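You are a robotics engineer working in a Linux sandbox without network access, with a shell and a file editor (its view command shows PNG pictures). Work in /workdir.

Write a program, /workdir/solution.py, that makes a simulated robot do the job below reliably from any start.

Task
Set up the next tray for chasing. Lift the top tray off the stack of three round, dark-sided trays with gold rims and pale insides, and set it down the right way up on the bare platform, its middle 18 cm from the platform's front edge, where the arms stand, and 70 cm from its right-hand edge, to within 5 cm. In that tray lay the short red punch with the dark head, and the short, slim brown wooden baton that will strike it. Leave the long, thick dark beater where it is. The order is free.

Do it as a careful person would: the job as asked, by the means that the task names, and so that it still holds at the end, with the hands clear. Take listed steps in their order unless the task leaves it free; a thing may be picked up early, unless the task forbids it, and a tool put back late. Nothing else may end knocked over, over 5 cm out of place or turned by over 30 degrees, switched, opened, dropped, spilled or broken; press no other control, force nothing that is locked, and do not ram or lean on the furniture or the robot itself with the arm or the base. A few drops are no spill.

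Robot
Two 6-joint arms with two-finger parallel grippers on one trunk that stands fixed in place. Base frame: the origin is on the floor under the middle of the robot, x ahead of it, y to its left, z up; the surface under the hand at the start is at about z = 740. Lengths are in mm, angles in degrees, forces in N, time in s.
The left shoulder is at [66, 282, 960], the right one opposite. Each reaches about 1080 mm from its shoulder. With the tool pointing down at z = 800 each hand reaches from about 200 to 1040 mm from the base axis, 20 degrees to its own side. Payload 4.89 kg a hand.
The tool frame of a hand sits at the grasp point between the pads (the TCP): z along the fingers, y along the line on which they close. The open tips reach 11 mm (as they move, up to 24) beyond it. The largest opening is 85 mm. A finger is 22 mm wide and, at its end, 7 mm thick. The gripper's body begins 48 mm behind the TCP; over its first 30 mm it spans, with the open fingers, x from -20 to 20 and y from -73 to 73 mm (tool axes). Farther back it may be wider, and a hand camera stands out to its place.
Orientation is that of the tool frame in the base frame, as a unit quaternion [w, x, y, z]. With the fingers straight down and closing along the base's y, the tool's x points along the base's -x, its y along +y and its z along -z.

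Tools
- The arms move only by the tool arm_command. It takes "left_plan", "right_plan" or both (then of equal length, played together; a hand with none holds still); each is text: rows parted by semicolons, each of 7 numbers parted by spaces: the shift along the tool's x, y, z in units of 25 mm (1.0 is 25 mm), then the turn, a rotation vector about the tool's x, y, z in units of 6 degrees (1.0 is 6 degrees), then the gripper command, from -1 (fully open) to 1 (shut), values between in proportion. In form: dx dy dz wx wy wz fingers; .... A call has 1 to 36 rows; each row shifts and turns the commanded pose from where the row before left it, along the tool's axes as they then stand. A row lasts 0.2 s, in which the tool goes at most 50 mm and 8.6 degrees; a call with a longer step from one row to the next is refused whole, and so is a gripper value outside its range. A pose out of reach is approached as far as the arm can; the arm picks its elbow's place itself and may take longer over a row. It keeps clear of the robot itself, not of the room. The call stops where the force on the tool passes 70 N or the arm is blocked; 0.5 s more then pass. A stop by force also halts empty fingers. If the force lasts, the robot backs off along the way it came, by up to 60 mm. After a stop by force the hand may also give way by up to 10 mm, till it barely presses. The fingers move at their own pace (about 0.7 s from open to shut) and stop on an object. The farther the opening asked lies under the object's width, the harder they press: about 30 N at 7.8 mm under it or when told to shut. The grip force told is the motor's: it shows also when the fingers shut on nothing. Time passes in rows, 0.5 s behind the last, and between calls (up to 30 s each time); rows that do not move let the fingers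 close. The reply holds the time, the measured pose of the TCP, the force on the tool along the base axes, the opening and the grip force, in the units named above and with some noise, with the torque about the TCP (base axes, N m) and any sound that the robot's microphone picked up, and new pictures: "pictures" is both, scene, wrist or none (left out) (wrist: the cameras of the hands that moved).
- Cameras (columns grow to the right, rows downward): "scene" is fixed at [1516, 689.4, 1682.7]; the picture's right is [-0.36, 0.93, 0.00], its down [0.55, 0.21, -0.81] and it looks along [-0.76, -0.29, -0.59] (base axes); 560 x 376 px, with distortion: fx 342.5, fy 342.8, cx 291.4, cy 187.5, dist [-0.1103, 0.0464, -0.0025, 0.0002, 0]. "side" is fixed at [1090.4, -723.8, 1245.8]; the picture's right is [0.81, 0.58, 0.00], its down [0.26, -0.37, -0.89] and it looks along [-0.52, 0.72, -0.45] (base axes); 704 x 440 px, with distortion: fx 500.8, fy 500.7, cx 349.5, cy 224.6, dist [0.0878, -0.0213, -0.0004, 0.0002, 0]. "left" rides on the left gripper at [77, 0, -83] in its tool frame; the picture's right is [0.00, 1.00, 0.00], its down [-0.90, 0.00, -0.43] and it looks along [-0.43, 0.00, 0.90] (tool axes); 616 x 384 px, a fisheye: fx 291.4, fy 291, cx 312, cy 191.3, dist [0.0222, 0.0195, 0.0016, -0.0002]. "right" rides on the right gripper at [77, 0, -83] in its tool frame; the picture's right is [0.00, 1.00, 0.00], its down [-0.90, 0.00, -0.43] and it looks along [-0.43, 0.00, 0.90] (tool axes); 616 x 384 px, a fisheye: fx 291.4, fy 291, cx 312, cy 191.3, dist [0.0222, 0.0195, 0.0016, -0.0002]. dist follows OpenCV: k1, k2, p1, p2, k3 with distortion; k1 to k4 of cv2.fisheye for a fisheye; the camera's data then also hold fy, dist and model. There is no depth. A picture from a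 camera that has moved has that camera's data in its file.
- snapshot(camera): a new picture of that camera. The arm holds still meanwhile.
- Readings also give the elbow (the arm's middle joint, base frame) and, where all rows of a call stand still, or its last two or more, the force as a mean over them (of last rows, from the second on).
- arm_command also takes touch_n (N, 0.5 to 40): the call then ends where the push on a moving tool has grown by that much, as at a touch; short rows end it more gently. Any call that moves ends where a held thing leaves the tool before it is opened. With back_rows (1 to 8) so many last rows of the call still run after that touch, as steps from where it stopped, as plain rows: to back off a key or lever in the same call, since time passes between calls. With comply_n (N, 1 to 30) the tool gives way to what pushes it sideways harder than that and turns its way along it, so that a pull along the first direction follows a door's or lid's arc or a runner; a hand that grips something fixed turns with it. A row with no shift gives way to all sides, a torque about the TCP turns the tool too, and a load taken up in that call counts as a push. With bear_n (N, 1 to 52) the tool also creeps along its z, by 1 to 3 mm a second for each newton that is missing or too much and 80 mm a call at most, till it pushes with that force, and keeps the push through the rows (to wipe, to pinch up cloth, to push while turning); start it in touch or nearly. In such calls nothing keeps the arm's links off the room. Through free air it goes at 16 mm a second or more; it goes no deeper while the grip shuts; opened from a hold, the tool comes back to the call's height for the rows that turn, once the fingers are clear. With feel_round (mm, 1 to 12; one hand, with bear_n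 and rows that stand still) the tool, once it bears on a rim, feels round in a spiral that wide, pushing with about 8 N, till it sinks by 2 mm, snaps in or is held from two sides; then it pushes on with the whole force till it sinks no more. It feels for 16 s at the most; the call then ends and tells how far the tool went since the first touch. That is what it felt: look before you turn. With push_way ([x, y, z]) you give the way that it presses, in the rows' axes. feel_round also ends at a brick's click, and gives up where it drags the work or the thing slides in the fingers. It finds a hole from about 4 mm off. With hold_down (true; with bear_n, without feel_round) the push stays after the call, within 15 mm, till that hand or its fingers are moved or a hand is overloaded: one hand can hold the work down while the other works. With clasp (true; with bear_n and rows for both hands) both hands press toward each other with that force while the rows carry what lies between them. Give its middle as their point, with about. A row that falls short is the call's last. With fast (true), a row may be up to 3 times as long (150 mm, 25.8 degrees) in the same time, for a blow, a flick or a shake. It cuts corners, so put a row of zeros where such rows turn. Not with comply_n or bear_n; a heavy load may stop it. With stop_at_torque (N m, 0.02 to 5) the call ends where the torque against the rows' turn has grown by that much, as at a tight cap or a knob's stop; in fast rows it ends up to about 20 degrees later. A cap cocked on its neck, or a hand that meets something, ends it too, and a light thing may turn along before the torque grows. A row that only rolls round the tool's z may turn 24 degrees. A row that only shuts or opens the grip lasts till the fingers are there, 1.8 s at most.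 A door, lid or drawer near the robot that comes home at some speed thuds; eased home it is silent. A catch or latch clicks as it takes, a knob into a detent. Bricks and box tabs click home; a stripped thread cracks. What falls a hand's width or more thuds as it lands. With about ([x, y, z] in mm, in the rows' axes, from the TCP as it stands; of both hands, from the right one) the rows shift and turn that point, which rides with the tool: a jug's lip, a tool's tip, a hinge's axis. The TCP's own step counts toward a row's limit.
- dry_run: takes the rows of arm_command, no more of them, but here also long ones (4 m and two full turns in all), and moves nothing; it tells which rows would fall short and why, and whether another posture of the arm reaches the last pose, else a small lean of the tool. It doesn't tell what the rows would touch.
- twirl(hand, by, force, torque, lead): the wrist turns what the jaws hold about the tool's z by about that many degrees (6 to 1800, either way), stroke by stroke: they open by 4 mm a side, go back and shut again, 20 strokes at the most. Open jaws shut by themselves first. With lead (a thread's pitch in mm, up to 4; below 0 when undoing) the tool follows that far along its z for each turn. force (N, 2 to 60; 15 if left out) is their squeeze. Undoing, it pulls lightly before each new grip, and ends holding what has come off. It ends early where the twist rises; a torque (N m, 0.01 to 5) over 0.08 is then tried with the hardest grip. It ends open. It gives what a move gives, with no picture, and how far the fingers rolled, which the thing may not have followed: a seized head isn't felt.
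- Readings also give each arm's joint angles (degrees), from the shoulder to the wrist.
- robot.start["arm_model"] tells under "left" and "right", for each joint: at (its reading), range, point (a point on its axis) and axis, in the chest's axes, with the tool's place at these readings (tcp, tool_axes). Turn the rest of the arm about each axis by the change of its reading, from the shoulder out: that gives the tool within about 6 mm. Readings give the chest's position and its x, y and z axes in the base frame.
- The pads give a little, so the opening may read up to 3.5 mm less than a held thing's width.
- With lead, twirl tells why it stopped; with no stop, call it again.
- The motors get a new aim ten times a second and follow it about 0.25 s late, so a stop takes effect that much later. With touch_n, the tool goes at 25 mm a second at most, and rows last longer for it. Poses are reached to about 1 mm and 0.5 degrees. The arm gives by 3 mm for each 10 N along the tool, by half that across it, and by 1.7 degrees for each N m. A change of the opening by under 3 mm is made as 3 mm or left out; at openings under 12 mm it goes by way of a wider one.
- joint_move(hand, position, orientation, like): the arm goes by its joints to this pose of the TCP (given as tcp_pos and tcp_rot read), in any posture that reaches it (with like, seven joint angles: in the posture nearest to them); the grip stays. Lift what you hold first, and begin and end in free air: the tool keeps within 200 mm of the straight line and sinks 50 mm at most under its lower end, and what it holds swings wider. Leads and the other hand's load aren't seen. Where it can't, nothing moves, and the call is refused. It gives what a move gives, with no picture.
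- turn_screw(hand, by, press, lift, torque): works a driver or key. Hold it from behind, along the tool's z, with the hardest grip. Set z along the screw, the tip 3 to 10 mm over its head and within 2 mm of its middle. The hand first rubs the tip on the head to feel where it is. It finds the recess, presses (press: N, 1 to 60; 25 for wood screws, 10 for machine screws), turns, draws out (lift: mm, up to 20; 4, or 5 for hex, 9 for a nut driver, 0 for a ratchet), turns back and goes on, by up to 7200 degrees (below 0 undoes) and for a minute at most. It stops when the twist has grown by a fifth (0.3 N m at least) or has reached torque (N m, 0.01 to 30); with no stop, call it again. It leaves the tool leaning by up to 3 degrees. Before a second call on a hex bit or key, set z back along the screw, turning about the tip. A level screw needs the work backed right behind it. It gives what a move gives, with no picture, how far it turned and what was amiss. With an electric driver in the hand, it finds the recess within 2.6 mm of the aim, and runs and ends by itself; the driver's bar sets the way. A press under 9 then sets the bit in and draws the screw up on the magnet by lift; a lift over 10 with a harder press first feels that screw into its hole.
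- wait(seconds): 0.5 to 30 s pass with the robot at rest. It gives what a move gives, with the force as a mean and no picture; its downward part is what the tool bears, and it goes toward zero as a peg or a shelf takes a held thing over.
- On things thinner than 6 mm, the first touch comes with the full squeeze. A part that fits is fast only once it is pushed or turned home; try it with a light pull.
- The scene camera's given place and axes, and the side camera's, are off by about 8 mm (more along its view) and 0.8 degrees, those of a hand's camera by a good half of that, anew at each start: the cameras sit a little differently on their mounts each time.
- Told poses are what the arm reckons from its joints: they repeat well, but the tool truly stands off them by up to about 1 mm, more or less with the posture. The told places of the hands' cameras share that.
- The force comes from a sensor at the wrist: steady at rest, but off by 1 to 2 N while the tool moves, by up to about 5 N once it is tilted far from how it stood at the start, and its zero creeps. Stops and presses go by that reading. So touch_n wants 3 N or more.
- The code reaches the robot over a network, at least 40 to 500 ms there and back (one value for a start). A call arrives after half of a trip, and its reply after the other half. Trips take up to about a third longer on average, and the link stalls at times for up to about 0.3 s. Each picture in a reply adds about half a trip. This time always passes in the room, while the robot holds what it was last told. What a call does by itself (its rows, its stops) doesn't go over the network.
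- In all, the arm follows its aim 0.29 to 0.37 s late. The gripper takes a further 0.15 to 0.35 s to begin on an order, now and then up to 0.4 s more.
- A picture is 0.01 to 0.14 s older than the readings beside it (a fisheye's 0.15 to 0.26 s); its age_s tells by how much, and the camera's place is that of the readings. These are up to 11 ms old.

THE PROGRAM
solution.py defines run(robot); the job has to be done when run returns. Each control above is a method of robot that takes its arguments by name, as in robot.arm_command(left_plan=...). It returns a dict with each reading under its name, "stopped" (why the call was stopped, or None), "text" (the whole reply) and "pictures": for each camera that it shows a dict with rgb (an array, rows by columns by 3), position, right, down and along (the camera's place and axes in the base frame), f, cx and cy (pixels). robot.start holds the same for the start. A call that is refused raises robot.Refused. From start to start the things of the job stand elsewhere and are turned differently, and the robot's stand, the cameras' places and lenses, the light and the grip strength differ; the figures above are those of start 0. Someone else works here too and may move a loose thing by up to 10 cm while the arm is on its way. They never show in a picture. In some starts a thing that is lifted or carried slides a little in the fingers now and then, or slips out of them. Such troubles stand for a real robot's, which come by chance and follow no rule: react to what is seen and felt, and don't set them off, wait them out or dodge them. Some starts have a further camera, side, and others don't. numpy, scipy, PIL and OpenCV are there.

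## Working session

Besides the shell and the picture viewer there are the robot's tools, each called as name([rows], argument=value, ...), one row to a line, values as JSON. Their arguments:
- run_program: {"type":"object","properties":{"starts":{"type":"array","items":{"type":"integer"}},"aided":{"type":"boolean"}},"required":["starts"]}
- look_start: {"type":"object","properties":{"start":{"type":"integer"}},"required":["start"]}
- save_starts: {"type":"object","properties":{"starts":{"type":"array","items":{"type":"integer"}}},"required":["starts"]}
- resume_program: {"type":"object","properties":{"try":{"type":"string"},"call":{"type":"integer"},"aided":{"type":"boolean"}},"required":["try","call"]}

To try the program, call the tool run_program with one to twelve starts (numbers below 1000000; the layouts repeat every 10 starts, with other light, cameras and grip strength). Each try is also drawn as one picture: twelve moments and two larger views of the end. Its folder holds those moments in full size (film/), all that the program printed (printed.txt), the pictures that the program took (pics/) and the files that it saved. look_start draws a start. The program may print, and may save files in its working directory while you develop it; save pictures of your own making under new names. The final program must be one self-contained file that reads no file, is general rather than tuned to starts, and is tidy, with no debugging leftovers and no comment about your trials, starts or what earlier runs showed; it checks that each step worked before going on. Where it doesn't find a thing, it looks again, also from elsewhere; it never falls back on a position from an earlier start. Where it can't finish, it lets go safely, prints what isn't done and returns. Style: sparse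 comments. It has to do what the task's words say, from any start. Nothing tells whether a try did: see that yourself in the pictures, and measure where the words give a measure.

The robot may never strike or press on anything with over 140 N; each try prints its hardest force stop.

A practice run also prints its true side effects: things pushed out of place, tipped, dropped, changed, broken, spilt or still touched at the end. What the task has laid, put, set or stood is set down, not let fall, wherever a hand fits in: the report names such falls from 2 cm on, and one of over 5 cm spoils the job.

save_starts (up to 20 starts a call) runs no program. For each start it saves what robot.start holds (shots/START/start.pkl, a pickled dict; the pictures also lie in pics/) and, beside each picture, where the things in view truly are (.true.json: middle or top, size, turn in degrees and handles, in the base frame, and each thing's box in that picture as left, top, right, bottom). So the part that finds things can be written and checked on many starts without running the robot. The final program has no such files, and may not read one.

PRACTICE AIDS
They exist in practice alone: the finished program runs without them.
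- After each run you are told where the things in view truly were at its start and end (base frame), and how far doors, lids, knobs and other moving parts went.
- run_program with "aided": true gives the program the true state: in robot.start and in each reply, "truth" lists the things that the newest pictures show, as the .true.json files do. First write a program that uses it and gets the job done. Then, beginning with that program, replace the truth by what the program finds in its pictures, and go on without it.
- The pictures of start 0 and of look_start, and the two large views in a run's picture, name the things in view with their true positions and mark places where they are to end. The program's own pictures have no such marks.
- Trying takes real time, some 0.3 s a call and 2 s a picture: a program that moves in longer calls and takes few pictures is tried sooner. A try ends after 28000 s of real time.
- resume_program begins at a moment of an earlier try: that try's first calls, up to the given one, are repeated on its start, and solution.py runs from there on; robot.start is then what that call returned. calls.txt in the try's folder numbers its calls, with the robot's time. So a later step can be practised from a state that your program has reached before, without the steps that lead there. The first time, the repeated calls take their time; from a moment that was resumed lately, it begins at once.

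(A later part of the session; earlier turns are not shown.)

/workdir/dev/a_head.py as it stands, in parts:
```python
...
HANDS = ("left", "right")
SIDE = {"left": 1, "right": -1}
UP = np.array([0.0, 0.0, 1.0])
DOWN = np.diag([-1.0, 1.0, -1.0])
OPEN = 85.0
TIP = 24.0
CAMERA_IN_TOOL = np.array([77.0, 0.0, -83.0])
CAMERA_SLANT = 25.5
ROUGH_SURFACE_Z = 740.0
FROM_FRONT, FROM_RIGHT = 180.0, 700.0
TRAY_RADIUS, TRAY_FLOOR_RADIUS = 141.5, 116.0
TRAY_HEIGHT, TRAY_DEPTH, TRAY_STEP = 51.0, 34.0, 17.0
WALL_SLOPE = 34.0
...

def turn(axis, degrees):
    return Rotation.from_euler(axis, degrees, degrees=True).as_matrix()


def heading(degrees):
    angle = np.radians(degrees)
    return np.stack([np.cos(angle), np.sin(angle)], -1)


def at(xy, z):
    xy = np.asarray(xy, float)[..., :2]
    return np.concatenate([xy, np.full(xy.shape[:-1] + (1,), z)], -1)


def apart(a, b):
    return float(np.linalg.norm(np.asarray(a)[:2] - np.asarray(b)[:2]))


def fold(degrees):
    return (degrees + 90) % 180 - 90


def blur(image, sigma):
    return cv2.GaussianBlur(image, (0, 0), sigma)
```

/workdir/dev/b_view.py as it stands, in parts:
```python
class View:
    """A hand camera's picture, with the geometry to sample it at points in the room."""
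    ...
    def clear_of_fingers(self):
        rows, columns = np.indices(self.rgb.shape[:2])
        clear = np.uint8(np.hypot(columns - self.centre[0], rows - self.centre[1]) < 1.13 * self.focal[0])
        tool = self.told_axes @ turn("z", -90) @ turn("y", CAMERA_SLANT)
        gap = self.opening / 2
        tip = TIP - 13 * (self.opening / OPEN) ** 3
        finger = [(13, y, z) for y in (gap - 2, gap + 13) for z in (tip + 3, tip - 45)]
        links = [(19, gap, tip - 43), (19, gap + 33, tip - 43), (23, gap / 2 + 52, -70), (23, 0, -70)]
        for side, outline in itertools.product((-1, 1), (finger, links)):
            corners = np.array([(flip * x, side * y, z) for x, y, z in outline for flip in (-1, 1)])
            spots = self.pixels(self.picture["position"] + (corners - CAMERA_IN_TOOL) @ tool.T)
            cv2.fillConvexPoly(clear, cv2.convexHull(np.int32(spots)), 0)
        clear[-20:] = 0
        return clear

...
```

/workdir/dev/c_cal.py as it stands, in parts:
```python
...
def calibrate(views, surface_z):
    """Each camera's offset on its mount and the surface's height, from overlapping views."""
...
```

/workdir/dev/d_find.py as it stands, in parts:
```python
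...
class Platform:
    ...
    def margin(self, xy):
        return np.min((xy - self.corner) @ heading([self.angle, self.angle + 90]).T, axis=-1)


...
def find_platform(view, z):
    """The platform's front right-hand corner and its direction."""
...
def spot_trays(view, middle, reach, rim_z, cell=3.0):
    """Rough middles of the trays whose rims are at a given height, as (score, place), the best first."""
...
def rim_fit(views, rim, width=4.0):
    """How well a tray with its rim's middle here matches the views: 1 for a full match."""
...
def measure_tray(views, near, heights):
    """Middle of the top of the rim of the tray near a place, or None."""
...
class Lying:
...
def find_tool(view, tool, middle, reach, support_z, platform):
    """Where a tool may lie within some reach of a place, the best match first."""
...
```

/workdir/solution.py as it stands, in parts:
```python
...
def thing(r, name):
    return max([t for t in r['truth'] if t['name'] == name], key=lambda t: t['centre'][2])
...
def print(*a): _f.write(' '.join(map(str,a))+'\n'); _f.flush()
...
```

View /workdir/v/m.png

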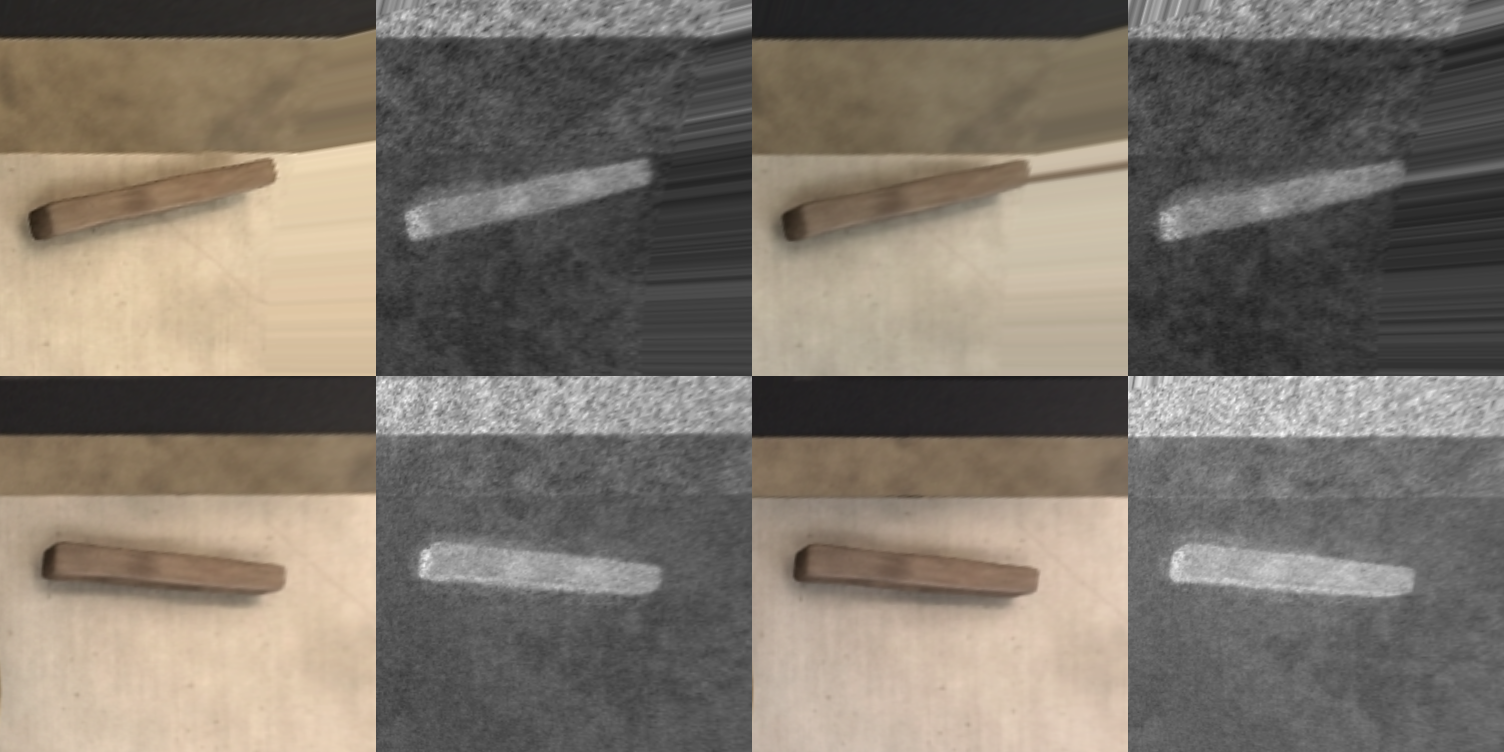

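```bash
cd /workdir; cat > dev/e_arms.py <<'E'
@dataclass
class Pose:
    pos: np.ndarray
    axes: np.ndarray

    def moved(self, shift):
        return Pose(self.pos + shift, self.axes)

    def back(self, distance):
        return self.moved(-distance * self.axes[:, 2])

    def above(self, z):
        return self.moved(max(z - self.pos[2], 0) * UP)

    def angles(self):
        return Rotation.from_matrix(self.axes @ DOWN).as_euler("ZYX", degrees=True)

    def turn_to(self, other):
        return Rotation.from_matrix(self.axes.T @ other.axes).as_rotvec(degrees=True)


def tool_pose(pos, yaw, pitch=0.0, roll=0.0):
    return Pose(np.asarray(pos, float), turn("ZYX", [yaw, pitch, roll]) @ DOWN)


def tip_pose(tip, yaw, pitch=0.0, roll=0.0):
    return tool_pose(tip, yaw, pitch, roll).back(TIP)


def camera_pose(eye, yaw=0.0, pitch=CAMERA_SLANT):
    pose = tool_pose(eye, yaw, pitch)
    return pose.moved(-pose.axes @ CAMERA_IN_TOOL)


class Arms:
    """Turns waypoints into the robot's rows and keeps track of the commanded poses."""

    def __init__(self, robot):
        self.robot, self.reading = robot, robot.start
        self.aim = {hand: self.pose(hand) for hand in HANDS}
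        self.opening = dict.fromkeys(HANDS, OPEN)
        self.mount = {hand: np.zeros(6) for hand in HANDS}

    def pose(self, hand):
        w, x, y, z = self.reading[f"{hand}_tcp_rot"]
        return Pose(np.array(self.reading[f"{hand}_tcp_pos"], float), Rotation.from_quat([x, y, z, w]).as_matrix())

    def width(self, hand):
        return self.reading[f"{hand}_grip_width"]

    def holds(self, hand):
        return self.opening[hand] == 0 and self.width(hand) > 1

    def row(self, hand, shift=(0, 0, 0), spin=(0, 0, 0)):
        numbers = [*np.divide(shift, 25), *np.divide(spin, 6), 1 - 2 * self.opening[hand] / OPEN]
        return " ".join(f"{number:.5f}" for number in numbers)

    def rows(self, ways, step):
        """Rows for each hand, timed so that the hands pass their waypoints together."""
        rows = {hand: [] for hand in ways}
        paths = [zip([self.aim[hand], *way], way) for hand, way in ways.items()]
        for legs in zip(*paths):
            count = max(math.ceil(max(np.linalg.norm(b.pos - a.pos) / step,
                                      np.abs(b.angles() - a.angles()).sum() / 8, 1)) for a, b in legs)
            for hand, (a, b) in zip(ways, legs):
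                poses = [tool_pose(pos, *angles) for pos, angles in
                         zip(np.linspace(a.pos, b.pos, count + 1), np.linspace(a.angles(), b.angles(), count + 1))]
                rows[hand] += [self.row(hand, (q.pos - p.pos) @ p.axes, p.turn_to(q)) for p, q in zip(poses, poses[1:])]
        return rows

    def send(self, rows, **options):
        for first in range(0, max(map(len, rows.values())), 36):
            plans = {f"{hand}_plan": "; ".join(plan[first:first + 36]) for hand, plan in rows.items()}
            self.reading = self.robot.arm_command(**plans, **options)
            if self.reading["stopped"]:
                return False
        return True

    def move(self, ways, step=45.0, **options):
        """Follow the waypoints of one or both hands; tells whether they got to the end."""
        arrived = unstopped = self.send(self.rows(ways, step), **options)
        for hand, way in ways.items():
            wanted, actual = way[-1], self.pose(hand)
            give = 4 if self.holds(hand) else 1
            in_place = unstopped and np.linalg.norm(actual.pos - wanted.pos) < 3 * give
            aligned = np.linalg.norm(wanted.turn_to(actual)) < 1.5 * give
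            self.aim[hand] = Pose((wanted if in_place else actual).pos, (wanted if aligned else actual).axes)
            arrived = arrived and np.linalg.norm(actual.pos - wanted.pos) < 6 * give
        return arrived

    def shift(self, hands, by, step, **options):
        return self.move({hand: [self.aim[hand].moved(by)] for hand in hands}, step, **options)

    def grip(self, hands, opening):
        self.opening.update(dict.fromkeys(hands, min(opening, OPEN)))
        self.send({hand: [self.row(hand)] * 3 for hand in hands})

    def can_reach(self, ways):
        plans = {}
        for hand, way in ways.items():
            legs = zip([self.aim[hand], *way], way)
            plans[f"{hand}_plan"] = "; ".join(self.row(hand, (b.pos - a.pos) @ a.axes, a.turn_to(b)) for a, b in legs)
        return "fall short" not in self.robot.dry_run(**plans)["text"]

    def look(self, *hands):
        self.send({hand: [self.row(hand)] for hand in hands}, pictures="wrist")
        return [View(self.reading["pictures"][hand], self.width(hand), self.mount[hand]) for hand in hands]


E
cat > dev/f_job.py <<'E'
class Setback(Exception):
    """A step did not work; the job looks again and goes on from what it sees."""


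def rim_grips(rim, bearing, depth):
    """Poses of the two hands on opposite sides of a tray, the fingers lying along its sloping wall."""
    return {hand: tip_pose(rim + at(SIDE[hand] * (TRAY_RADIUS - 4) * heading(bearing + 90), -1),
                           bearing, 0, -SIDE[hand] * WALL_SLOPE).back(-depth) for hand in HANDS}


def clear_of_trays(pose, opening, rims):
    """Whether the fingers, their links and the camera stay off the walls of the trays."""
    gap = opening / 2
    outline = [(x, side * y, z) for x in (-15, 15) for side in (-1, 1)
               for y, z in ((gap + 7, TIP), (gap + 12, -15), (gap + 33, -22), (gap / 2 + 52, -50))]
    camera = [CAMERA_IN_TOOL + (x, y, 15) for x in (-20, 20) for y in (-20, 20)]
    points = np.vstack([pose.back(back).pos + np.array(outline + camera) @ pose.axes.T for back in range(0, 90, 10)])
    return not any(np.any((np.abs(np.linalg.norm(points[:, :2] - rim[:2], axis=1) - TRAY_RADIUS + 6) < 12)
                          & (points[:, 2] < rim[2] + 4)) for rim in rims)


def free_spots(tool, yaw, rim, other):
    """Places on the tray's floor for a tool, those with most room to the wall and the other tool first."""
    spots = []
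    for angle, offset in itertools.product(np.r_[yaw, -90:91:15], range(-75, 76, 5)):
        spot = Lying(rim[:2] + offset * heading(angle + 90), angle)
        line = spot.line(tool.length)
        to_wall = TRAY_FLOOR_RADIUS - np.linalg.norm(line - rim[:2], axis=1).max()
        to_other = np.linalg.norm(line[:, None] - other, axis=-1).min(initial=np.inf) - 30
        spot.score = min(to_wall, to_other) - 0.02 * abs(angle - yaw)
        spots.append(spot)
    return sorted(spots, key=lambda spot: -spot.score)


class Job:
    def __init__(self, robot):
        self.arms = Arms(robot)
        self.surface = ROUGH_SURFACE_Z
        self.platform = self.goal = self.rim = self.stack = None
        self.lying, self.last_near = {}, {}
        self.fallen = set()

    # Getting about

    def travel(self, targets):
        """Go up clear of everything, across, and down to the targets."""
        clear = self.surface + 160
        return self.arms.move({hand: [self.arms.aim[hand].above(clear), pose.above(clear), pose]
                               for hand, pose in targets.items()})

    def lookout(self, hand, x, y, height, yaw, pitch):
        return camera_pose([x, SIDE[hand] * y, self.surface + height], SIDE[hand] * yaw, pitch)

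    def park(self, but=None):
        homes = {hand: self.lookout(hand, *HOME) for hand in HANDS if hand != but}
        away = {hand: home for hand, home in homes.items() if np.linalg.norm(self.arms.aim[hand].pos - home.pos) > 10}
        if away:
            self.travel(away)

    # Looking

    def look_from(self, lookout):
        self.arms.opening = dict.fromkeys(HANDS, OPEN)
        self.travel({hand: self.lookout(hand, *lookout) for hand in HANDS})
        return self.arms.look(*HANDS)

    def look_down(self, place, height, yaw=0.0):
        hand = "left" if place[1] > 150 else "right"
        self.park(but=hand)
        self.arms.opening[hand] = OPEN
        self.travel({hand: camera_pose(at(place, self.surface + height), yaw)})
        return self.arms.look(hand)[0]

    def survey(self):
        """Calibrate the hand cameras, measure the platform's edges and note where things are."""
        views = {hand: [] for hand in HANDS}
        for count, lookout in enumerate(SURVEY + FURTHER_LOOKOUTS, 1):
            for hand, view in zip(HANDS, self.look_from(lookout)):
                views[hand].append(view)
            if count < len(SURVEY):
                continue
            mounts, surface, agreeing = calibrate(views, self.surface)
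            if agreeing < 80:
                continue
            self.arms.mount, self.surface = mounts, surface
            views = {hand: [View(v.picture, v.opening, mounts[hand]) for v in views[hand]] for hand in HANDS}
            highest_first = sorted(views["right"], key=lambda view: -view.eye[2])
            self.platform = next(filter(None, (find_platform(view, surface) for view in highest_first)), None)
            if self.platform:
                break
        else:
            raise Setback("the platform's edges were not found")
        self.goal = at(self.platform.place(FROM_FRONT, FROM_RIGHT), self.surface + TRAY_HEIGHT)
        views = views["left"] + views["right"]
        for tool in TOOLS:
            self.note_tool(tool, views)
        self.find_tray(views)

    def rim_heights(self):
        return self.surface + TRAY_HEIGHT + TRAY_STEP * np.arange(3)

    def trays_under(self, rim):
        return round((rim[2] - self.surface - TRAY_HEIGHT) / TRAY_STEP)

    def inspect(self, place, yaw=0.0):
        """Look down on a tray; if it is the top one of three or stands alone, note it and what lies in it."""
        view = self.look_down(place, 370, yaw)
        rim = measure_tray([view], place, self.rim_heights())
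        if rim is None:
            return False
        if self.trays_under(rim) > 0:
            self.stack = at(rim, self.rim_heights()[1])
        if self.trays_under(rim) == 1:
            return False
        self.rim = rim
        for tool in TOOLS:
            if not self.note_tool(tool, [view], rim, 170) and tool in self.lying and self.over_tray(self.lying[tool].xy):
                del self.lying[tool]
        return True

    def find_tray(self, views):
        spots = [spot for view in views for z in self.rim_heights() for spot in spot_trays(view, view.eye, 480, z)]
        visited = []
        for _, place in sorted(spots, key=lambda spot: -spot[0]):
            if self.platform.margin(place[:2]) > 0 and all(apart(place, other) > 120 for other in visited):
                if self.inspect(place):
                    return True
                visited.append(place)
        return False

    def locate_tray(self):
        expected, self.rim = self.rim, None
        if expected is not None and (self.inspect(expected) or self.inspect(expected, 50)):
            return
        if not any(self.find_tray(self.look_from(lookout)) for lookout in SEARCH):
            raise Setback("the tray was not found")

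    def over_tray(self, xy):
        return self.rim is not None and apart(xy, self.rim) < TRAY_FLOOR_RADIUS + 8

    def support(self, xy):
        for rim in (self.rim, self.stack):
            if rim is not None and apart(xy, rim) < TRAY_RADIUS - 10:
                return rim[2] - TRAY_DEPTH
        return self.surface

    def note_tool(self, tool, views, near=None, reach=480):
        support = self.surface if near is None else self.support(near)
        found = [lying for view in views for lying in
                 find_tool(view, tool, view.eye if near is None else near, reach, support, self.platform)]
        best = max(found, key=lambda lying: lying.score, default=None)
        if best is None or best.score < 0.58:
            return False
        self.lying[tool], self.last_near[tool] = best, best.xy
        return True

    def locate_tool(self, tool):
        near = self.last_near.get(tool)
        if near is not None and any(self.note_tool(tool, [self.look_down(near, 400, yaw)], near, 300) for yaw in (0, 60)):
            return
        if not any(self.note_tool(tool, self.look_from(lookout)) for lookout in SEARCH):
            raise Setback(f"the {tool.name} was not found")

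    def in_tray(self, tool):
        return tool in self.lying and all(map(self.over_tray, self.lying[tool].line(tool.length)))

    def tray_placed(self, within):
        return self.rim is not None and self.trays_under(self.rim) == 0 and apart(self.rim, self.goal) < within

    # The tray

    def take_tray(self, height):
        """Pinch the rim from both sides; the tray is too heavy to stay level in one pinch."""
        arms, rim = self.arms, self.rim
        depth = 10.5 if self.trays_under(rim) else 16.0
        for bearing in (15, 25, 0, 35, -15, 45):
            stages = [rim_grips(place, bearing, depth) for place in
                      (rim + 120 * UP, rim, at(rim, height), at(self.goal, height), self.goal)]
            if arms.can_reach({hand: [stage[hand] for stage in stages] for hand in HANDS}):
                break
        else:
            raise Setback("the tray is out of reach")
        grips = stages[1]
        arms.opening = dict.fromkeys(HANDS, RIM_OPENING)
        if not self.travel({hand: grips[hand].back(40) for hand in HANDS}):
            raise Setback("the hands did not get to the tray")
        if rim_fit(arms.look(*HANDS), rim) < 0.25:
            raise Setback("the tray is no longer where it was seen")
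        if arms.move({hand: [grips[hand]] for hand in HANDS}, 4, touch_n=5):
            arms.grip(HANDS, 0)
        if not all(arms.holds(hand) and arms.width(hand) < 10 for hand in HANDS):
            self.release(HANDS)
            raise Setback("the hands did not get hold of the rim")

    def carry_tray(self, to, step, **options):
        """Carry the tray on; tells whether it got there."""
        before = sum(self.arms.aim[hand].pos for hand in HANDS) / 2
        self.arms.shift(HANDS, to - self.rim, step, **options)
        self.rim = self.rim + sum(self.arms.aim[hand].pos for hand in HANDS) / 2 - before
        if not all(map(self.arms.holds, HANDS)):
            raise Setback("the tray slipped")
        return np.linalg.norm(self.rim - to) < 10

    def move_tray(self):
        origin, height = self.rim, self.rim[2] + TRAY_DEPTH + 14
        self.take_tray(height)
        for place in (self.goal, origin):
            if (self.carry_tray(at(self.rim, height), 6) and self.carry_tray(at(place, height), 18)
                    and self.carry_tray(place + 30 * UP, 12) and self.carry_tray(place - 2 * UP, 3, touch_n=8)):
                self.release(HANDS)
                break
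        if apart(self.rim, self.goal) > 10:
            self.lying.clear()
            raise Setback("something is in the tray's way")

    # The tools

    def choose_grasp(self, tool):
        """The most nearly upright grasp across the tool's middle that is in reach and clear of the trays."""
        lying = self.lying[tool]
        tip = at(lying.xy, self.support(lying.xy))
        nearer = "left" if lying.xy[1] > 150 else "right"
        rims = [rim for rim in (self.rim, self.stack) if rim is not None]
        yaws = [yaw for yaw in fold(lying.angle) + np.array([0, -180, 180]) if abs(yaw) < 115]
        leans = [(pitch, 0) for pitch in (0, 12, -12, 22, -22)] + [(0, roll) for roll in (10, -10, 20, -20, 30, -30)]

        def cost(option):
            hand, yaw, (pitch, roll) = option
            return 25 * (hand != nearer) + abs(yaw) / 100 + abs(pitch) / 2 + abs(roll)

        for hand, yaw, (pitch, roll) in sorted(itertools.product(HANDS, yaws, leans), key=cost):
            grasp = tip_pose(tip, yaw, pitch, roll)
            way = [grasp.back(140), grasp.back(-8), grasp.back(100), tip_pose(self.rim + 30 * UP, fold(yaw), pitch)]
            if clear_of_trays(grasp, tool.opening, rims):
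                self.park(but=hand)
                if self.arms.can_reach({hand: way}):
                    return hand, grasp
        raise Setback(f"the {tool.name} is out of reach")

    def approach(self, tool):
        """Hover close over the tool, following it till it is seen right under the fingers."""
        for _ in range(4):
            expected = self.lying[tool]
            hand, grasp = self.choose_grasp(tool)
            self.arms.opening[hand] = tool.opening + 25
            self.travel({hand: grasp.back(80)})
            if not self.note_tool(tool, self.arms.look(hand), expected.xy, 150):
                break
            seen = self.lying[tool]
            twist = fold(seen.angle - expected.angle)
            if apart(seen.xy, expected.xy) < 10 and abs(twist) < 8:
                return hand, Pose(grasp.pos + at(seen.xy - expected.xy, 0), turn("z", twist) @ grasp.axes)
        del self.lying[tool]
        raise Setback(f"the {tool.name} is no longer where it was seen")

    def take_tool(self, tool):
        arms = self.arms
        hand, grasp = self.approach(tool)
        # A finger that lands on the edge of a mat gets past it with a narrower opening.
        for opening in (tool.opening, tool.width + 8):
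            arms.opening[hand] = opening
            arms.move({hand: [grasp.back(70), grasp.back(45)]}, 8)
            arms.move({hand: [grasp.back(-8)]}, 3, touch_n=3.5)
            growth = TIP - tip_reach(opening)
            if arms.pose(hand).pos[2] + growth - grasp.pos[2] < tool.height / 2:
                break
        arms.shift([hand], (growth + 1) * UP, 3)
        arms.grip([hand], 0)
        if not 0.55 * tool.width < arms.width(hand) < tool.width + 6:
            self.release([hand])
            del self.lying[tool]
            raise Setback(f"the hand did not get hold of the {tool.name}")
        return hand

    def carry_tool(self, tool, hand, pose, step, **options):
        self.arms.move({hand: [pose]}, step, **options)
        self.last_near[tool] = self.arms.pose(hand).pos[:2]
        if not self.arms.holds(hand):
            self.fallen.add(tool)
            raise Setback(f"the {tool.name} slipped")

    def choose_rest(self, tool, hand):
        yaw, pitch, _ = self.arms.aim[hand].angles()
        other = np.reshape([lying.line(thing.length) for thing, lying in self.lying.items()], (-1, 2))
        for spot in free_spots(tool, yaw, self.rim, other)[:20]:
            rest = tip_pose(at(spot.xy, self.rim[2] - TRAY_DEPTH), spot.angle, pitch)
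            if self.arms.can_reach({hand: [rest.moved(70 * UP), rest]}):
                return rest
        raise Setback("the tray is out of reach")

    def lay_tool(self, tool):
        if tool not in self.lying:
            self.locate_tool(tool)
            if self.in_tray(tool) and tool not in self.fallen:
                return
        hand = self.take_tool(tool)
        del self.lying[tool]
        height = max(self.rim[2], self.rim_heights()[1]) + TIP + 16
        for _ in range(4):
            rest = self.choose_rest(tool, hand)
            self.carry_tool(tool, hand, self.arms.aim[hand].above(height), 12)
            self.carry_tool(tool, hand, rest.above(height), 25)
            rim = measure_tray(self.arms.look(hand), self.rim, [self.rim[2]])
            if rim is not None and apart(rim, self.rim) > 8:
                for lying in self.lying.values():
                    lying.xy = lying.xy + (rim - self.rim)[:2] * self.over_tray(lying.xy)
                self.rim = at(rim, self.rim[2])
                continue
            self.carry_tool(tool, hand, rest.moved(-5 * UP), 4, touch_n=4)
            if self.arms.pose(hand).pos[2] < rest.pos[2] + 15:
                self.release([hand])
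                self.fallen.discard(tool)
                return
        raise Setback(f"the {tool.name} did not come down on the tray's floor")

    # Letting go

    def release(self, hands):
        arms = self.arms
        arms.grip(hands, max(RIM_OPENING, *(arms.width(hand) + 14 for hand in hands)))
        arms.move({hand: [arms.aim[hand].back(45), arms.aim[hand].back(45).moved(40 * UP)] for hand in hands}, 12)

    def let_go(self):
        """Lower whatever is still held till it rests on something, and only then open."""
        holding = [hand for hand in HANDS if self.arms.holds(hand)]
        if holding:
            lowest = min(self.arms.aim[hand].pos[2] for hand in holding)
            self.arms.shift(holding, (self.surface + TIP - lowest) * UP, 4, touch_n=6)
            self.release(holding)

    # The whole job

    def next_step(self):
        """Do the next thing that is left; tells whether there was any."""
        if self.goal is None:
            self.survey()
        else:
            self.locate_tray()
        if self.rim is None:
            return True
        left = [tool for tool in TOOLS if tool in self.fallen or not self.in_tray(tool)]
        in_the_way = [tool for tool in left if tool in self.lying and not self.over_tray(self.lying[tool].xy)
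                      and min(apart(xy, self.goal) for xy in self.lying[tool].line(tool.length)) < TRAY_RADIUS + 15]
        if in_the_way:
            self.lay_tool(in_the_way[0])
        elif not self.tray_placed(25):
            self.move_tray()
        elif left:
            self.lay_tool(left[0])
        else:
            self.park()
            return rim_fit(self.arms.look(*HANDS), self.rim) < 0.4
        return True

    def undone(self):
        jobs = [] if self.tray_placed(45) else ["the tray is not at its place"]
        return jobs + [f"the {tool.name} is not in the tray" for tool in TOOLS if not self.in_tray(tool)]


def run(robot):
    job = Job(robot)
    for _ in range(16):
        try:
            if not job.next_step():
                print("Done: the tray is at its place, with the punch and the baton in it.")
                return
        except (Setback, robot.Refused) as trouble:
            print(f"Setback: {trouble}")
            job.let_go()
    job.park()
    print("Not done:", "; ".join(job.undone()) or "the result could not be confirmed")
E
python3 - <<'E'
s=open('/workdir/dev/a_head.py').read()
s=s.replace('''

def turn(''','''RIM_OPENING = 26.0

# Camera stations, mirrored for the right hand: x, y, height over the surface, yaw, pitch.
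HOME = (480, 400, 540, 0, CAMERA_SLANT)
AHEAD = (560, 280, 460, 0, 0)
SURVEY = [HOME, (520, 250, 360, 65, 35), AHEAD, (600, 330, 380, -65, 15)]
FURTHER_LOOKOUTS = [(420, 220, 500, 0, CAMERA_SLANT), (680, 230, 480, 0, 10), (480, 620, 480, 0, 15)]
SEARCH = [HOME, AHEAD, *FURTHER_LOOKOUTS]


def turn(''',1)
s=s.replace('''def blur(''','''def tip_reach(opening):
    return TIP - 13 * (opening / OPEN) ** 2.7


def blur(''')
open('/workdir/dev/a_head.py','w').write(s)
s=open('/workdir/dev/b_view.py').read()
s=s.replace("TIP - 13 * (self.opening / OPEN) ** 3","tip_reach(max(self.opening, 0))")
open('/workdir/dev/b_view.py','w').write(s)
E
cat > dev/z_debug.py <<'E'


import pickle as _pk, time as _tm
np.set_printoptions(precision=1, suppress=True, linewidth=250, legacy='1.25')
_f = open('out.txt', 'w'); _V = []
def _log(*a): _f.write(' '.join(map(str, a)) + '\n'); _f.flush()
def _wrap(owner, name, after):
    get = (lambda: owner[name]) if isinstance(owner, dict) else (lambda: getattr(owner, name))
    fn = get()
    def w(*a, **k):
        r = fn(*a, **k); after(r, *a, **k); return r
    owner.__setitem__(name, w) if isinstance(owner, dict) else setattr(owner, name, w)
def _st(s, h): R = s.reading; return f"{h[0]} {s.pose(h).pos} F{np.array(R[h+'_force'])} w{s.width(h)}"
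_wrap(Arms, 'move', lambda r, s, ways, *a, **k: _log('   mv', s.reading['time_s'], r, *[_st(s, h) + f" e{np.linalg.norm(s.pose(h).pos - w[-1].pos):.1f}/{np.linalg.norm(s.pose(h).turn_to(w[-1])):.1f}" for h, w in ways.items()], ('TOUCH' if 'as much as' in s.reading['stopped'] else 'STOP ' + s.reading['stopped']) if s.reading['stopped'] else ''))
_wrap(Arms, 'send', lambda r, s, *a, **k: [_log('SOUND', l) for l in s.reading['text'].split('\n') if 'sound' in l or 'heard' in l or 'thud' in l])
_wrap(Arms, 'grip', lambda r, s, hs, o: _log('  grip', o, *[_st(s, h) + ' g%s' % s.reading[h + '_grasp_force'] for h in hs]))
_wrap(Arms, 'can_reach', lambda r, s, ways: _log('  reach', r, {h: w[1].angles() for h, w in ways.items()}))
_wrap(Arms, 'look', lambda r, s, *hs: (_log('  look', len(_V), hs), _V.extend((v.picture, v.opening, s.mount[h]) for v, h in zip(r, hs))))
_g = globals()
_wrap(_g, 'calibrate', lambda r, *a: _log('cal', r))
_wrap(_g, 'find_platform', lambda r, *a: _log('platform', r, r and r.place(180, 700)))
_rf = rim_fit
_wrap(_g, 'measure_tray', lambda r, v, *a, **k: _log('tray', r, r is not None and '%.2f' % _rf(v, r)))
import sys as _sys
_wrap(_g, 'rim_fit', lambda r, v, *a, **k: _sys._getframe(2).f_code.co_name in vars(Job) and _log('rimfit', _sys._getframe(2).f_code.co_name, '%.2f' % r))
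_wrap(Job, 'note_tool', lambda r, s, t, v, *a: _log('tool', t.name, _sys._getframe(2).f_code.co_name, r and '%s %.1f %.2f' % (s.lying[t].xy, s.lying[t].angle, s.lying[t].score)))
_wrap(Job, 'let_go', lambda r, s: _log('SETBACK', _sys.exc_info()[1]))
_run = run
def run(robot):
    try: _run(robot)
    finally: _pk.dump(_V, open('views.pkl', 'wb')); _log('cpu', _tm.process_time())
E
cat > build.sh <<'E'
#!/bin/bash
cd /workdir; cat dev/[a-f]_*.py "$@" > solution.py; python3 -m py_compile solution.py
E
chmod +x build.sh; ./build.sh dev/z_debug.py
```

```text
(no output)
```

run_program(starts=[2,20,21,23,24,29])

```text
start 2: the program ran to its end; ended at 153 s after 61 calls; force stops 0; side effects: none; picture: runs/007_start2/film.png
truly, at the start (base frame, mm): black footed tray middle [846.0, -245.0, 799.0], turned 0.0 degrees; platform front strip top [453.0, 485.0, 740.0], turned -90.0 degrees; short red punch middle [816.0, 28.0, 744.0], turned 66.0 degrees; short wooden baton middle [401.0, 281.0, 751.0], turned 48.0 degrees; black footed tray middle [847.0, -242.0, 782.0], turned -45.0 degrees; black footed tray middle [848.0, -240.0, 765.0], turned -90.0 degrees; tarnished brass plate middle [475.0, -430.0, 751.0], turned -90.0 degrees
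truly, at the end (base frame, mm): black footed tray middle [497.0, 19.0, 765.0], turned 1.0 degrees; platform front strip top [453.0, 485.0, 740.0], turned -90.0 degrees; short red punch middle [542.0, -25.0, 761.0], turned 134.0 degrees; short wooden baton middle [494.0, 20.0, 768.0], turned 48.0 degrees; tarnished brass plate middle [475.0, -430.0, 751.0], turned -90.0 degrees
Done: the tray is at its place, with the punch and the baton in it.

start 20: the program ran to its end; ended at 150 s after 61 calls; force stops 0; side effects: none; picture: runs/007_start20/film.png
truly, at the start (base frame, mm): black footed tray middle [796.0, -195.0, 799.0], turned 0.0 degrees; platform front strip top [403.0, 535.0, 740.0], turned -90.0 degrees; short red punch middle [766.0, 78.0, 744.0], turned 66.0 degrees; short wooden baton middle [341.0, 359.0, 751.0], turned -18.0 degrees; black footed tray middle [797.0, -192.0, 782.0], turned -45.0 degrees; black footed tray middle [798.0, -190.0, 765.0], turned -90.0 degrees; dark wooden beater middle [776.0, 211.0, 766.0], turned 35.0 degrees; oilstone middle [700.0, -490.0, 757.0], turned 0.0 degrees; tarnished brass plate middle [425.0, -380.0, 751.0], turned -90.0 degrees; red graver middle [943.0, 488.0, 915.0], turned 53.0 degrees
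truly, at the end (base frame, mm): black footed tray middle [448.0, 67.0, 765.0], turned 1.0 degrees; platform front strip top [403.0, 535.0, 740.0], turned -90.0 degrees; short red punch middle [421.0, 3.0, 761.0], turned 66.0 degrees; short wooden baton middle [447.0, 68.0, 768.0], turned -19.0 degrees; tarnished brass plate middle [425.0, -380.0, 751.0], turned -90.0 degrees
Done: the tray is at its place, with the punch and the baton in it.

start 21: the program ran to its end; ended at 155 s after 62 calls; force stops 0; side effects: none; picture: runs/007_start21/film.png
truly, at the start (base frame, mm): black footed tray middle [796.0, -245.0, 799.0], turned 0.0 degrees; platform front strip top [403.0, 485.0, 740.0], turned -90.0 degrees; short red punch middle [766.0, 28.0, 744.0], turned 66.0 degrees; short wooden baton middle [333.0, 463.0, 751.0], turned 121.0 degrees; tarnished brass plate middle [425.0, -430.0, 751.0], turned -90.0 degrees; dark wooden beater middle [776.0, 161.0, 766.0], turned 35.0 degrees; black footed tray middle [797.0, -242.0, 782.0], turned -45.0 degrees; red graver middle [943.0, 438.0, 915.0], turned 53.0 degrees; black footed tray middle [798.0, -240.0, 765.0], turned -90.0 degrees; oilstone middle [700.0, -540.0, 757.0], turned 0.0 degrees
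truly, at the end (base frame, mm): black footed tray middle [450.0, 17.0, 765.0], turned 1.0 degrees; platform front strip top [403.0, 485.0, 740.0], turned -90.0 degrees; short red punch middle [506.0, 51.0, 761.0], turned 29.0 degrees; short wooden baton middle [448.0, 19.0, 768.0], turned 121.0 degrees; tarnished brass plate middle [425.0, -430.0, 751.0], turned -90.0 degrees
Done: the tray is at its place, with the punch and the baton in it.

start 23: the program ran to its end; ended at 164 s after 63 calls; force stops 0; side effects: none; picture: runs/007_start23/film.png
truly, at the start (base frame, mm): black footed tray middle [796.0, -344.0, 799.0], turned 0.0 degrees; platform front strip top [403.0, 385.0, 740.0], turned -90.0 degrees; short red punch middle [766.0, -72.0, 744.0], turned 66.0 degrees; short wooden baton middle [314.0, 334.0, 751.0], turned -78.0 degrees; tarnished brass plate middle [425.0, -530.0, 751.0], turned -90.0 degrees; black footed tray middle [797.0, -342.0, 782.0], turned -45.0 degrees; black footed tray middle [798.0, -340.0, 765.0], turned -90.0 degrees; oilstone middle [700.0, -640.0, 757.0], turned 0.0 degrees; dark wooden beater middle [776.0, 61.0, 766.0], turned 35.0 degrees
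truly, at the end (base frame, mm): black footed tray middle [451.0, -81.0, 765.0], turned 2.0 degrees; platform front strip top [403.0, 385.0, 740.0], turned -90.0 degrees; short red punch middle [390.0, -101.0, 761.0], turned 15.0 degrees; short wooden baton middle [452.0, -80.0, 768.0], turned -78.0 degrees
Done: the tray is at its place, with the punch and the baton in it.

start 24: the program ran to its end; ended at 182 s after 64 calls; force stops 0; side effects: none; picture: runs/007_start24/film.png
truly, at the start (base frame, mm): black footed tray middle [746.0, -244.0, 799.0], turned 0.0 degrees; platform front strip top [353.0, 485.0, 740.0], turned -90.0 degrees; short red punch middle [716.0, 28.0, 744.0], turned 66.0 degrees; short wooden baton middle [290.0, 319.0, 751.0], turned -95.0 degrees; black footed tray middle [747.0, -242.0, 782.0], turned -45.0 degrees; black footed tray middle [748.0, -240.0, 765.0], turned -90.0 degrees; dark wooden beater middle [726.0, 161.0, 766.0], turned 35.0 degrees; tarnished brass plate middle [375.0, -430.0, 751.0], turned -90.0 degrees; oilstone middle [650.0, -540.0, 757.0], turned 0.0 degrees
truly, at the end (base frame, mm): black footed tray middle [395.0, 19.0, 765.0], turned 2.0 degrees; platform front strip top [353.0, 485.0, 740.0], turned -90.0 degrees; short red punch middle [324.0, 17.0, 761.0], turned 0.0 degrees; short wooden baton middle [395.0, 20.0, 768.0], turned -96.0 degrees; tarnished brass plate middle [375.0, -430.0, 751.0], turned -90.0 degrees
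Done: the tray is at its place, with the punch and the baton in it.

start 29: the program ran to its end; ended at 163 s after 62 calls; force stops 0; side effects: none; picture: runs/007_start29/film.png
truly, at the start (base frame, mm): black footed tray middle [746.0, -244.0, 799.0], turned 0.0 degrees; platform front strip top [353.0, 485.0, 740.0], turned -90.0 degrees; short red punch middle [716.0, 28.0, 744.0], turned 66.0 degrees; short wooden baton middle [325.0, 469.0, 751.0], turned 51.0 degrees; black footed tray middle [747.0, -242.0, 782.0], turned -45.0 degrees; black footed tray middle [748.0, -240.0, 765.0], turned -90.0 degrees; tarnished brass plate middle [375.0, -430.0, 751.0], turned -90.0 degrees; dark wooden beater middle [726.0, 161.0, 766.0], turned 35.0 degrees; red graver middle [893.0, 438.0, 915.0], turned 53.0 degrees; oilstone middle [650.0, -540.0, 757.0], turned 0.0 degrees
truly, at the end (base frame, mm): black footed tray middle [398.0, 18.0, 765.0], turned 0.0 degrees; platform front strip top [353.0, 485.0, 740.0], turned -90.0 degrees; short red punch middle [448.0, -31.0, 761.0], turned 134.0 degrees; short wooden baton middle [397.0, 17.0, 768.0], turned 51.0 degrees; tarnished brass plate middle [375.0, -430.0, 751.0], turned -90.0 degrees
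Done: the tray is at its place, with the punch and the baton in it.
```

```bash
cd /workdir && ls && ls runs && wc -l dev/*.py && cat dev/a_head.py dev/b_view.py dev/c_cal.py
```

```text
__pycache__
build.sh
cal.pkl
data.py
dev
mont.py
pics
runs
shots
solution.py
start0
t_cal.py
t_feat.py
t_find.py
t_tool.py
tr.py
v
002_start0
003_start2
004_start2
004_start3
004_start4
005_start4
006_start10
006_start11
006_start13
006_start14
006_start15
006_start16
006_start17
006_start18
006_start19
006_start22
007_start2
007_start20
007_start21
007_start23
007_start24
007_start29
   65 dev/a_head.py
   67 dev/b_view.py
   60 dev/c_cal.py
  209 dev/d_find.py
   24 dev/e1.py
   42 dev/e2.py
   64 dev/e3.py
   66 dev/e3b.py
   13 dev/e4.py
  109 dev/e_arms.py
  371 dev/f_job.py
   48 dev/lib0.py
   31 dev/z_debug.py
 1169 total
"""Move the top tray of the stack to its place and lay the punch and the baton in it."""
import itertools
import math
from dataclasses import dataclass

import cv2
import numpy as np
from scipy import ndimage, optimize, signal
from scipy.spatial.transform import Rotation

HANDS = ("left", "right")
SIDE = {"left": 1, "right": -1}
UP = np.array([0.0, 0.0, 1.0])
DOWN = np.diag([-1.0, 1.0, -1.0])
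OPEN = 85.0
TIP = 24.0
CAMERA_IN_TOOL = np.array([77.0, 0.0, -83.0])
CAMERA_SLANT = 25.5
ROUGH_SURFACE_Z = 740.0

FROM_FRONT, FROM_RIGHT = 180.0, 700.0
TRAY_RADIUS, TRAY_FLOOR_RADIUS = 141.5, 116.0
TRAY_HEIGHT, TRAY_DEPTH, TRAY_STEP = 51.0, 34.0, 17.0
WALL_SLOPE = 34.0
WALL_TOP, WALL_FOOT = np.array([138.3, -1.1]), np.array([123.7, -23.0])
RIM_OPENING = 26.0

# Camera stations, mirrored for the right hand: x, y, height over the surface, yaw, pitch.
HOME = (480, 400, 540, 0, CAMERA_SLANT)
AHEAD = (560, 280, 460, 0, 0)
SURVEY = [HOME, (520, 250, 360, 65, 35), AHEAD, (600, 330, 380, -65, 15)]
FURTHER_LOOKOUTS = [(420, 220, 500, 0, CAMERA_SLANT), (680, 230, 480, 0, 10), (480, 620, 480, 0, 15)]
SEARCH = [HOME, AHEAD, *FURTHER_LOOKOUTS]


def turn(axis, degrees):
    return Rotation.from_euler(axis, degrees, degrees=True).as_matrix()


def heading(degrees):
    angle = np.radians(degrees)
    return np.stack([np.cos(angle), np.sin(angle)], -1)


def at(xy, z):
    xy = np.asarray(xy, float)[..., :2]
    return np.concatenate([xy, np.full(xy.shape[:-1] + (1,), z)], -1)


def apart(a, b):
    return float(np.linalg.norm(np.asarray(a)[:2] - np.asarray(b)[:2]))


def fold(degrees):
    return (degrees + 90) % 180 - 90


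def tip_reach(opening):
    return TIP - 13 * (opening / OPEN) ** 2.7


def blur(image, sigma):
    return cv2.GaussianBlur(image, (0, 0), sigma)


class View:
    """A hand camera's picture, with the geometry to sample it at points in the room."""

    def __init__(self, picture, opening, mount):
        self.picture, self.opening = picture, opening
        self.told_axes = np.column_stack([picture[k] for k in ("right", "down", "along")])
        self.eye, self.axes = self.mounted(mount)
        self.focal = np.array([picture["f"], picture["fy"]])
        self.centre = np.array([picture["cx"], picture["cy"]])
        self.rgb = np.asarray(picture["rgb"], np.float32)
        self.clear = self.clear_of_fingers()

    def mounted(self, mount):
        return (self.picture["position"] + self.told_axes @ mount[:3],
                self.told_axes @ Rotation.from_rotvec(mount[3:], degrees=True).as_matrix())

    def bend(self, angle):
        return angle * np.polyval([*self.picture["dist"][3::-1], 1], angle ** 2)

    def pixels(self, points):
        local = (points - self.eye) @ self.axes
        off_axis = np.linalg.norm(local[..., :2], axis=-1, keepdims=True) + 1e-9
        angle = np.minimum(np.arctan2(off_axis, local[..., 2:]), 2.0)
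        return self.centre + self.focal * local[..., :2] * self.bend(angle) / off_axis

    def rays(self, pixels):
        flat = (pixels - self.centre) / self.focal
        bent = np.linalg.norm(flat, axis=-1, keepdims=True) + 1e-9
        table = np.linspace(0, 1.6, 800)
        angle = np.interp(bent, self.bend(table), table)
        return np.concatenate([flat / bent * np.sin(angle), np.cos(angle)], -1) @ self.axes.T

    def clear_of_fingers(self):
        rows, columns = np.indices(self.rgb.shape[:2])
        clear = np.uint8(np.hypot(columns - self.centre[0], rows - self.centre[1]) < 1.13 * self.focal[0])
        tool = self.told_axes @ turn("z", -90) @ turn("y", CAMERA_SLANT)
        gap = self.opening / 2
        tip = tip_reach(max(self.opening, 0))
        finger = [(13, y, z) for y in (gap - 2, gap + 13) for z in (tip + 3, tip - 45)]
        links = [(19, gap, tip - 43), (19, gap + 33, tip - 43), (23, gap / 2 + 52, -70), (23, 0, -70)]
        for side, outline in itertools.product((-1, 1), (finger, links)):
            corners = np.array([(flip * x, side * y, z) for x, y, z in outline for flip in (-1, 1)])
            spots = self.pixels(self.picture["position"] + (corners - CAMERA_IN_TOOL) @ tool.T)
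            cv2.fillConvexPoly(clear, cv2.convexHull(np.int32(spots)), 0)
        clear[-20:] = 0
        return clear

    def sample(self, points):
        """Colours at a grid of points, and whether the camera sees them."""
        spots = np.float32(self.pixels(points))
        colours = cv2.remap(self.rgb, spots, None, cv2.INTER_LINEAR, borderMode=cv2.BORDER_REPLICATE)
        return colours, cv2.remap(self.clear, spots, None, cv2.INTER_NEAREST) > 0


class Plan:
    """A view redrawn from straight above at height z; rows run along x, columns along y."""

    def __init__(self, view, middle, reach, z, cell):
        self.corner, self.cell = np.asarray(middle[:2]) - reach, cell
        self.xy = self.place(np.moveaxis(np.indices([int(2 * reach / cell) + 1] * 2), 0, -1))
        self.rgb, self.seen = view.sample(at(self.xy, z))
        self.light = np.log(self.rgb.mean(-1) + 10)

    def place(self, index):
        return self.corner + np.asarray(index) * self.cell


def peak(scores):
    """Index of the highest score, to a fraction of a cell."""
    index = np.array(np.unravel_index(np.argmax(scores), scores.shape))
    exact = index.astype(float)
    for axis, step in enumerate(np.eye(scores.ndim, dtype=int)):
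        if 0 < index[axis] < scores.shape[axis] - 1:
            before, top, after = (scores[tuple(index + k * step)] for k in (-1, 0, 1))
            exact[axis] += (after - before) / (4 * top - 2 * before - 2 * after + 1e-9)
    return exact


def grain_matches(views, surface_z):
    """Pixels of two views that show the same patch of the surface's grain."""
    middle = (views[0].eye + views[1].eye) / 2
    plans = [Plan(view, middle, 360, surface_z, 1.5) for view in views]
    grains = [blur(plan.light, 1.1) - blur(plan.light, 5) for plan in plans]
    first, second = (grain / np.sqrt(blur(grain ** 2, 6) + 1e-5) for grain in grains)
    half, slack = 15, 24
    wide = half + slack
    usable = ndimage.minimum_filter(plans[0].seen & plans[1].seen, 2 * half + 7)
    pairs = []
    for i, j in itertools.product(range(wide, len(first) - wide, 16), repeat=2):
        if usable[i, j]:
            scores = cv2.matchTemplate(second[i - wide:i + wide + 1, j - wide:j + wide + 1],
                                       first[i - half:i + half + 1, j - half:j + half + 1], cv2.TM_CCOEFF_NORMED)
            if scores.max() > 0.45 and np.ptp(np.argwhere(scores > 0.8 * scores.max()), axis=0).max() < 8:
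                pairs.append(plans[0].place([(i, j), (i, j) + peak(scores) - slack]))
    pairs = at(np.reshape(pairs, (-1, 2, 2)), surface_z)
    return [view.pixels(pairs[:, k]) for k, view in enumerate(views)]


def calibrate(views, surface_z):
    """Each camera's offset on its mount and the surface's height, from overlapping views."""
    sightings = []
    for hand in HANDS:
        for pair in itertools.combinations(views[hand], 2):
            sightings.append((hand, [(view, view.rays(pixels) @ view.axes)
                                     for view, pixels in zip(pair, grain_matches(pair, surface_z))]))

    def gaps(unknowns):
        for hand, pair in sightings:
            spots = []
            for view, local in pair:
                eye, axes = view.mounted(unknowns[6 * HANDS.index(hand):][:6])
                rays = local @ axes.T
                spots.append(eye[:2] + rays[:, :2] * (unknowns[12] - eye[2]) / rays[:, 2:])
            yield spots[0] - spots[1]

    expected, spread = np.r_[np.zeros(12), surface_z], np.r_[[5, 5, 5, 0.6, 0.6, 0.6] * 2, 50]
    unknowns = expected
    for scale in (5.0, 1.5, 0.5):
        unknowns = optimize.least_squares(
            lambda u: np.r_[np.concatenate(list(gaps(u))).ravel(), 0.3 * (u - expected) / spread],
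            unknowns, loss="cauchy", f_scale=scale, x_scale=spread).x
    agreeing = dict.fromkeys(HANDS, 0)
    for (hand, _), gap in zip(sightings, gaps(unknowns)):
        agreeing[hand] += np.sum(np.linalg.norm(gap, axis=1) < 1)
    return dict(zip(HANDS, unknowns[:12].reshape(2, 6))), unknowns[12], min(agreeing.values())
```

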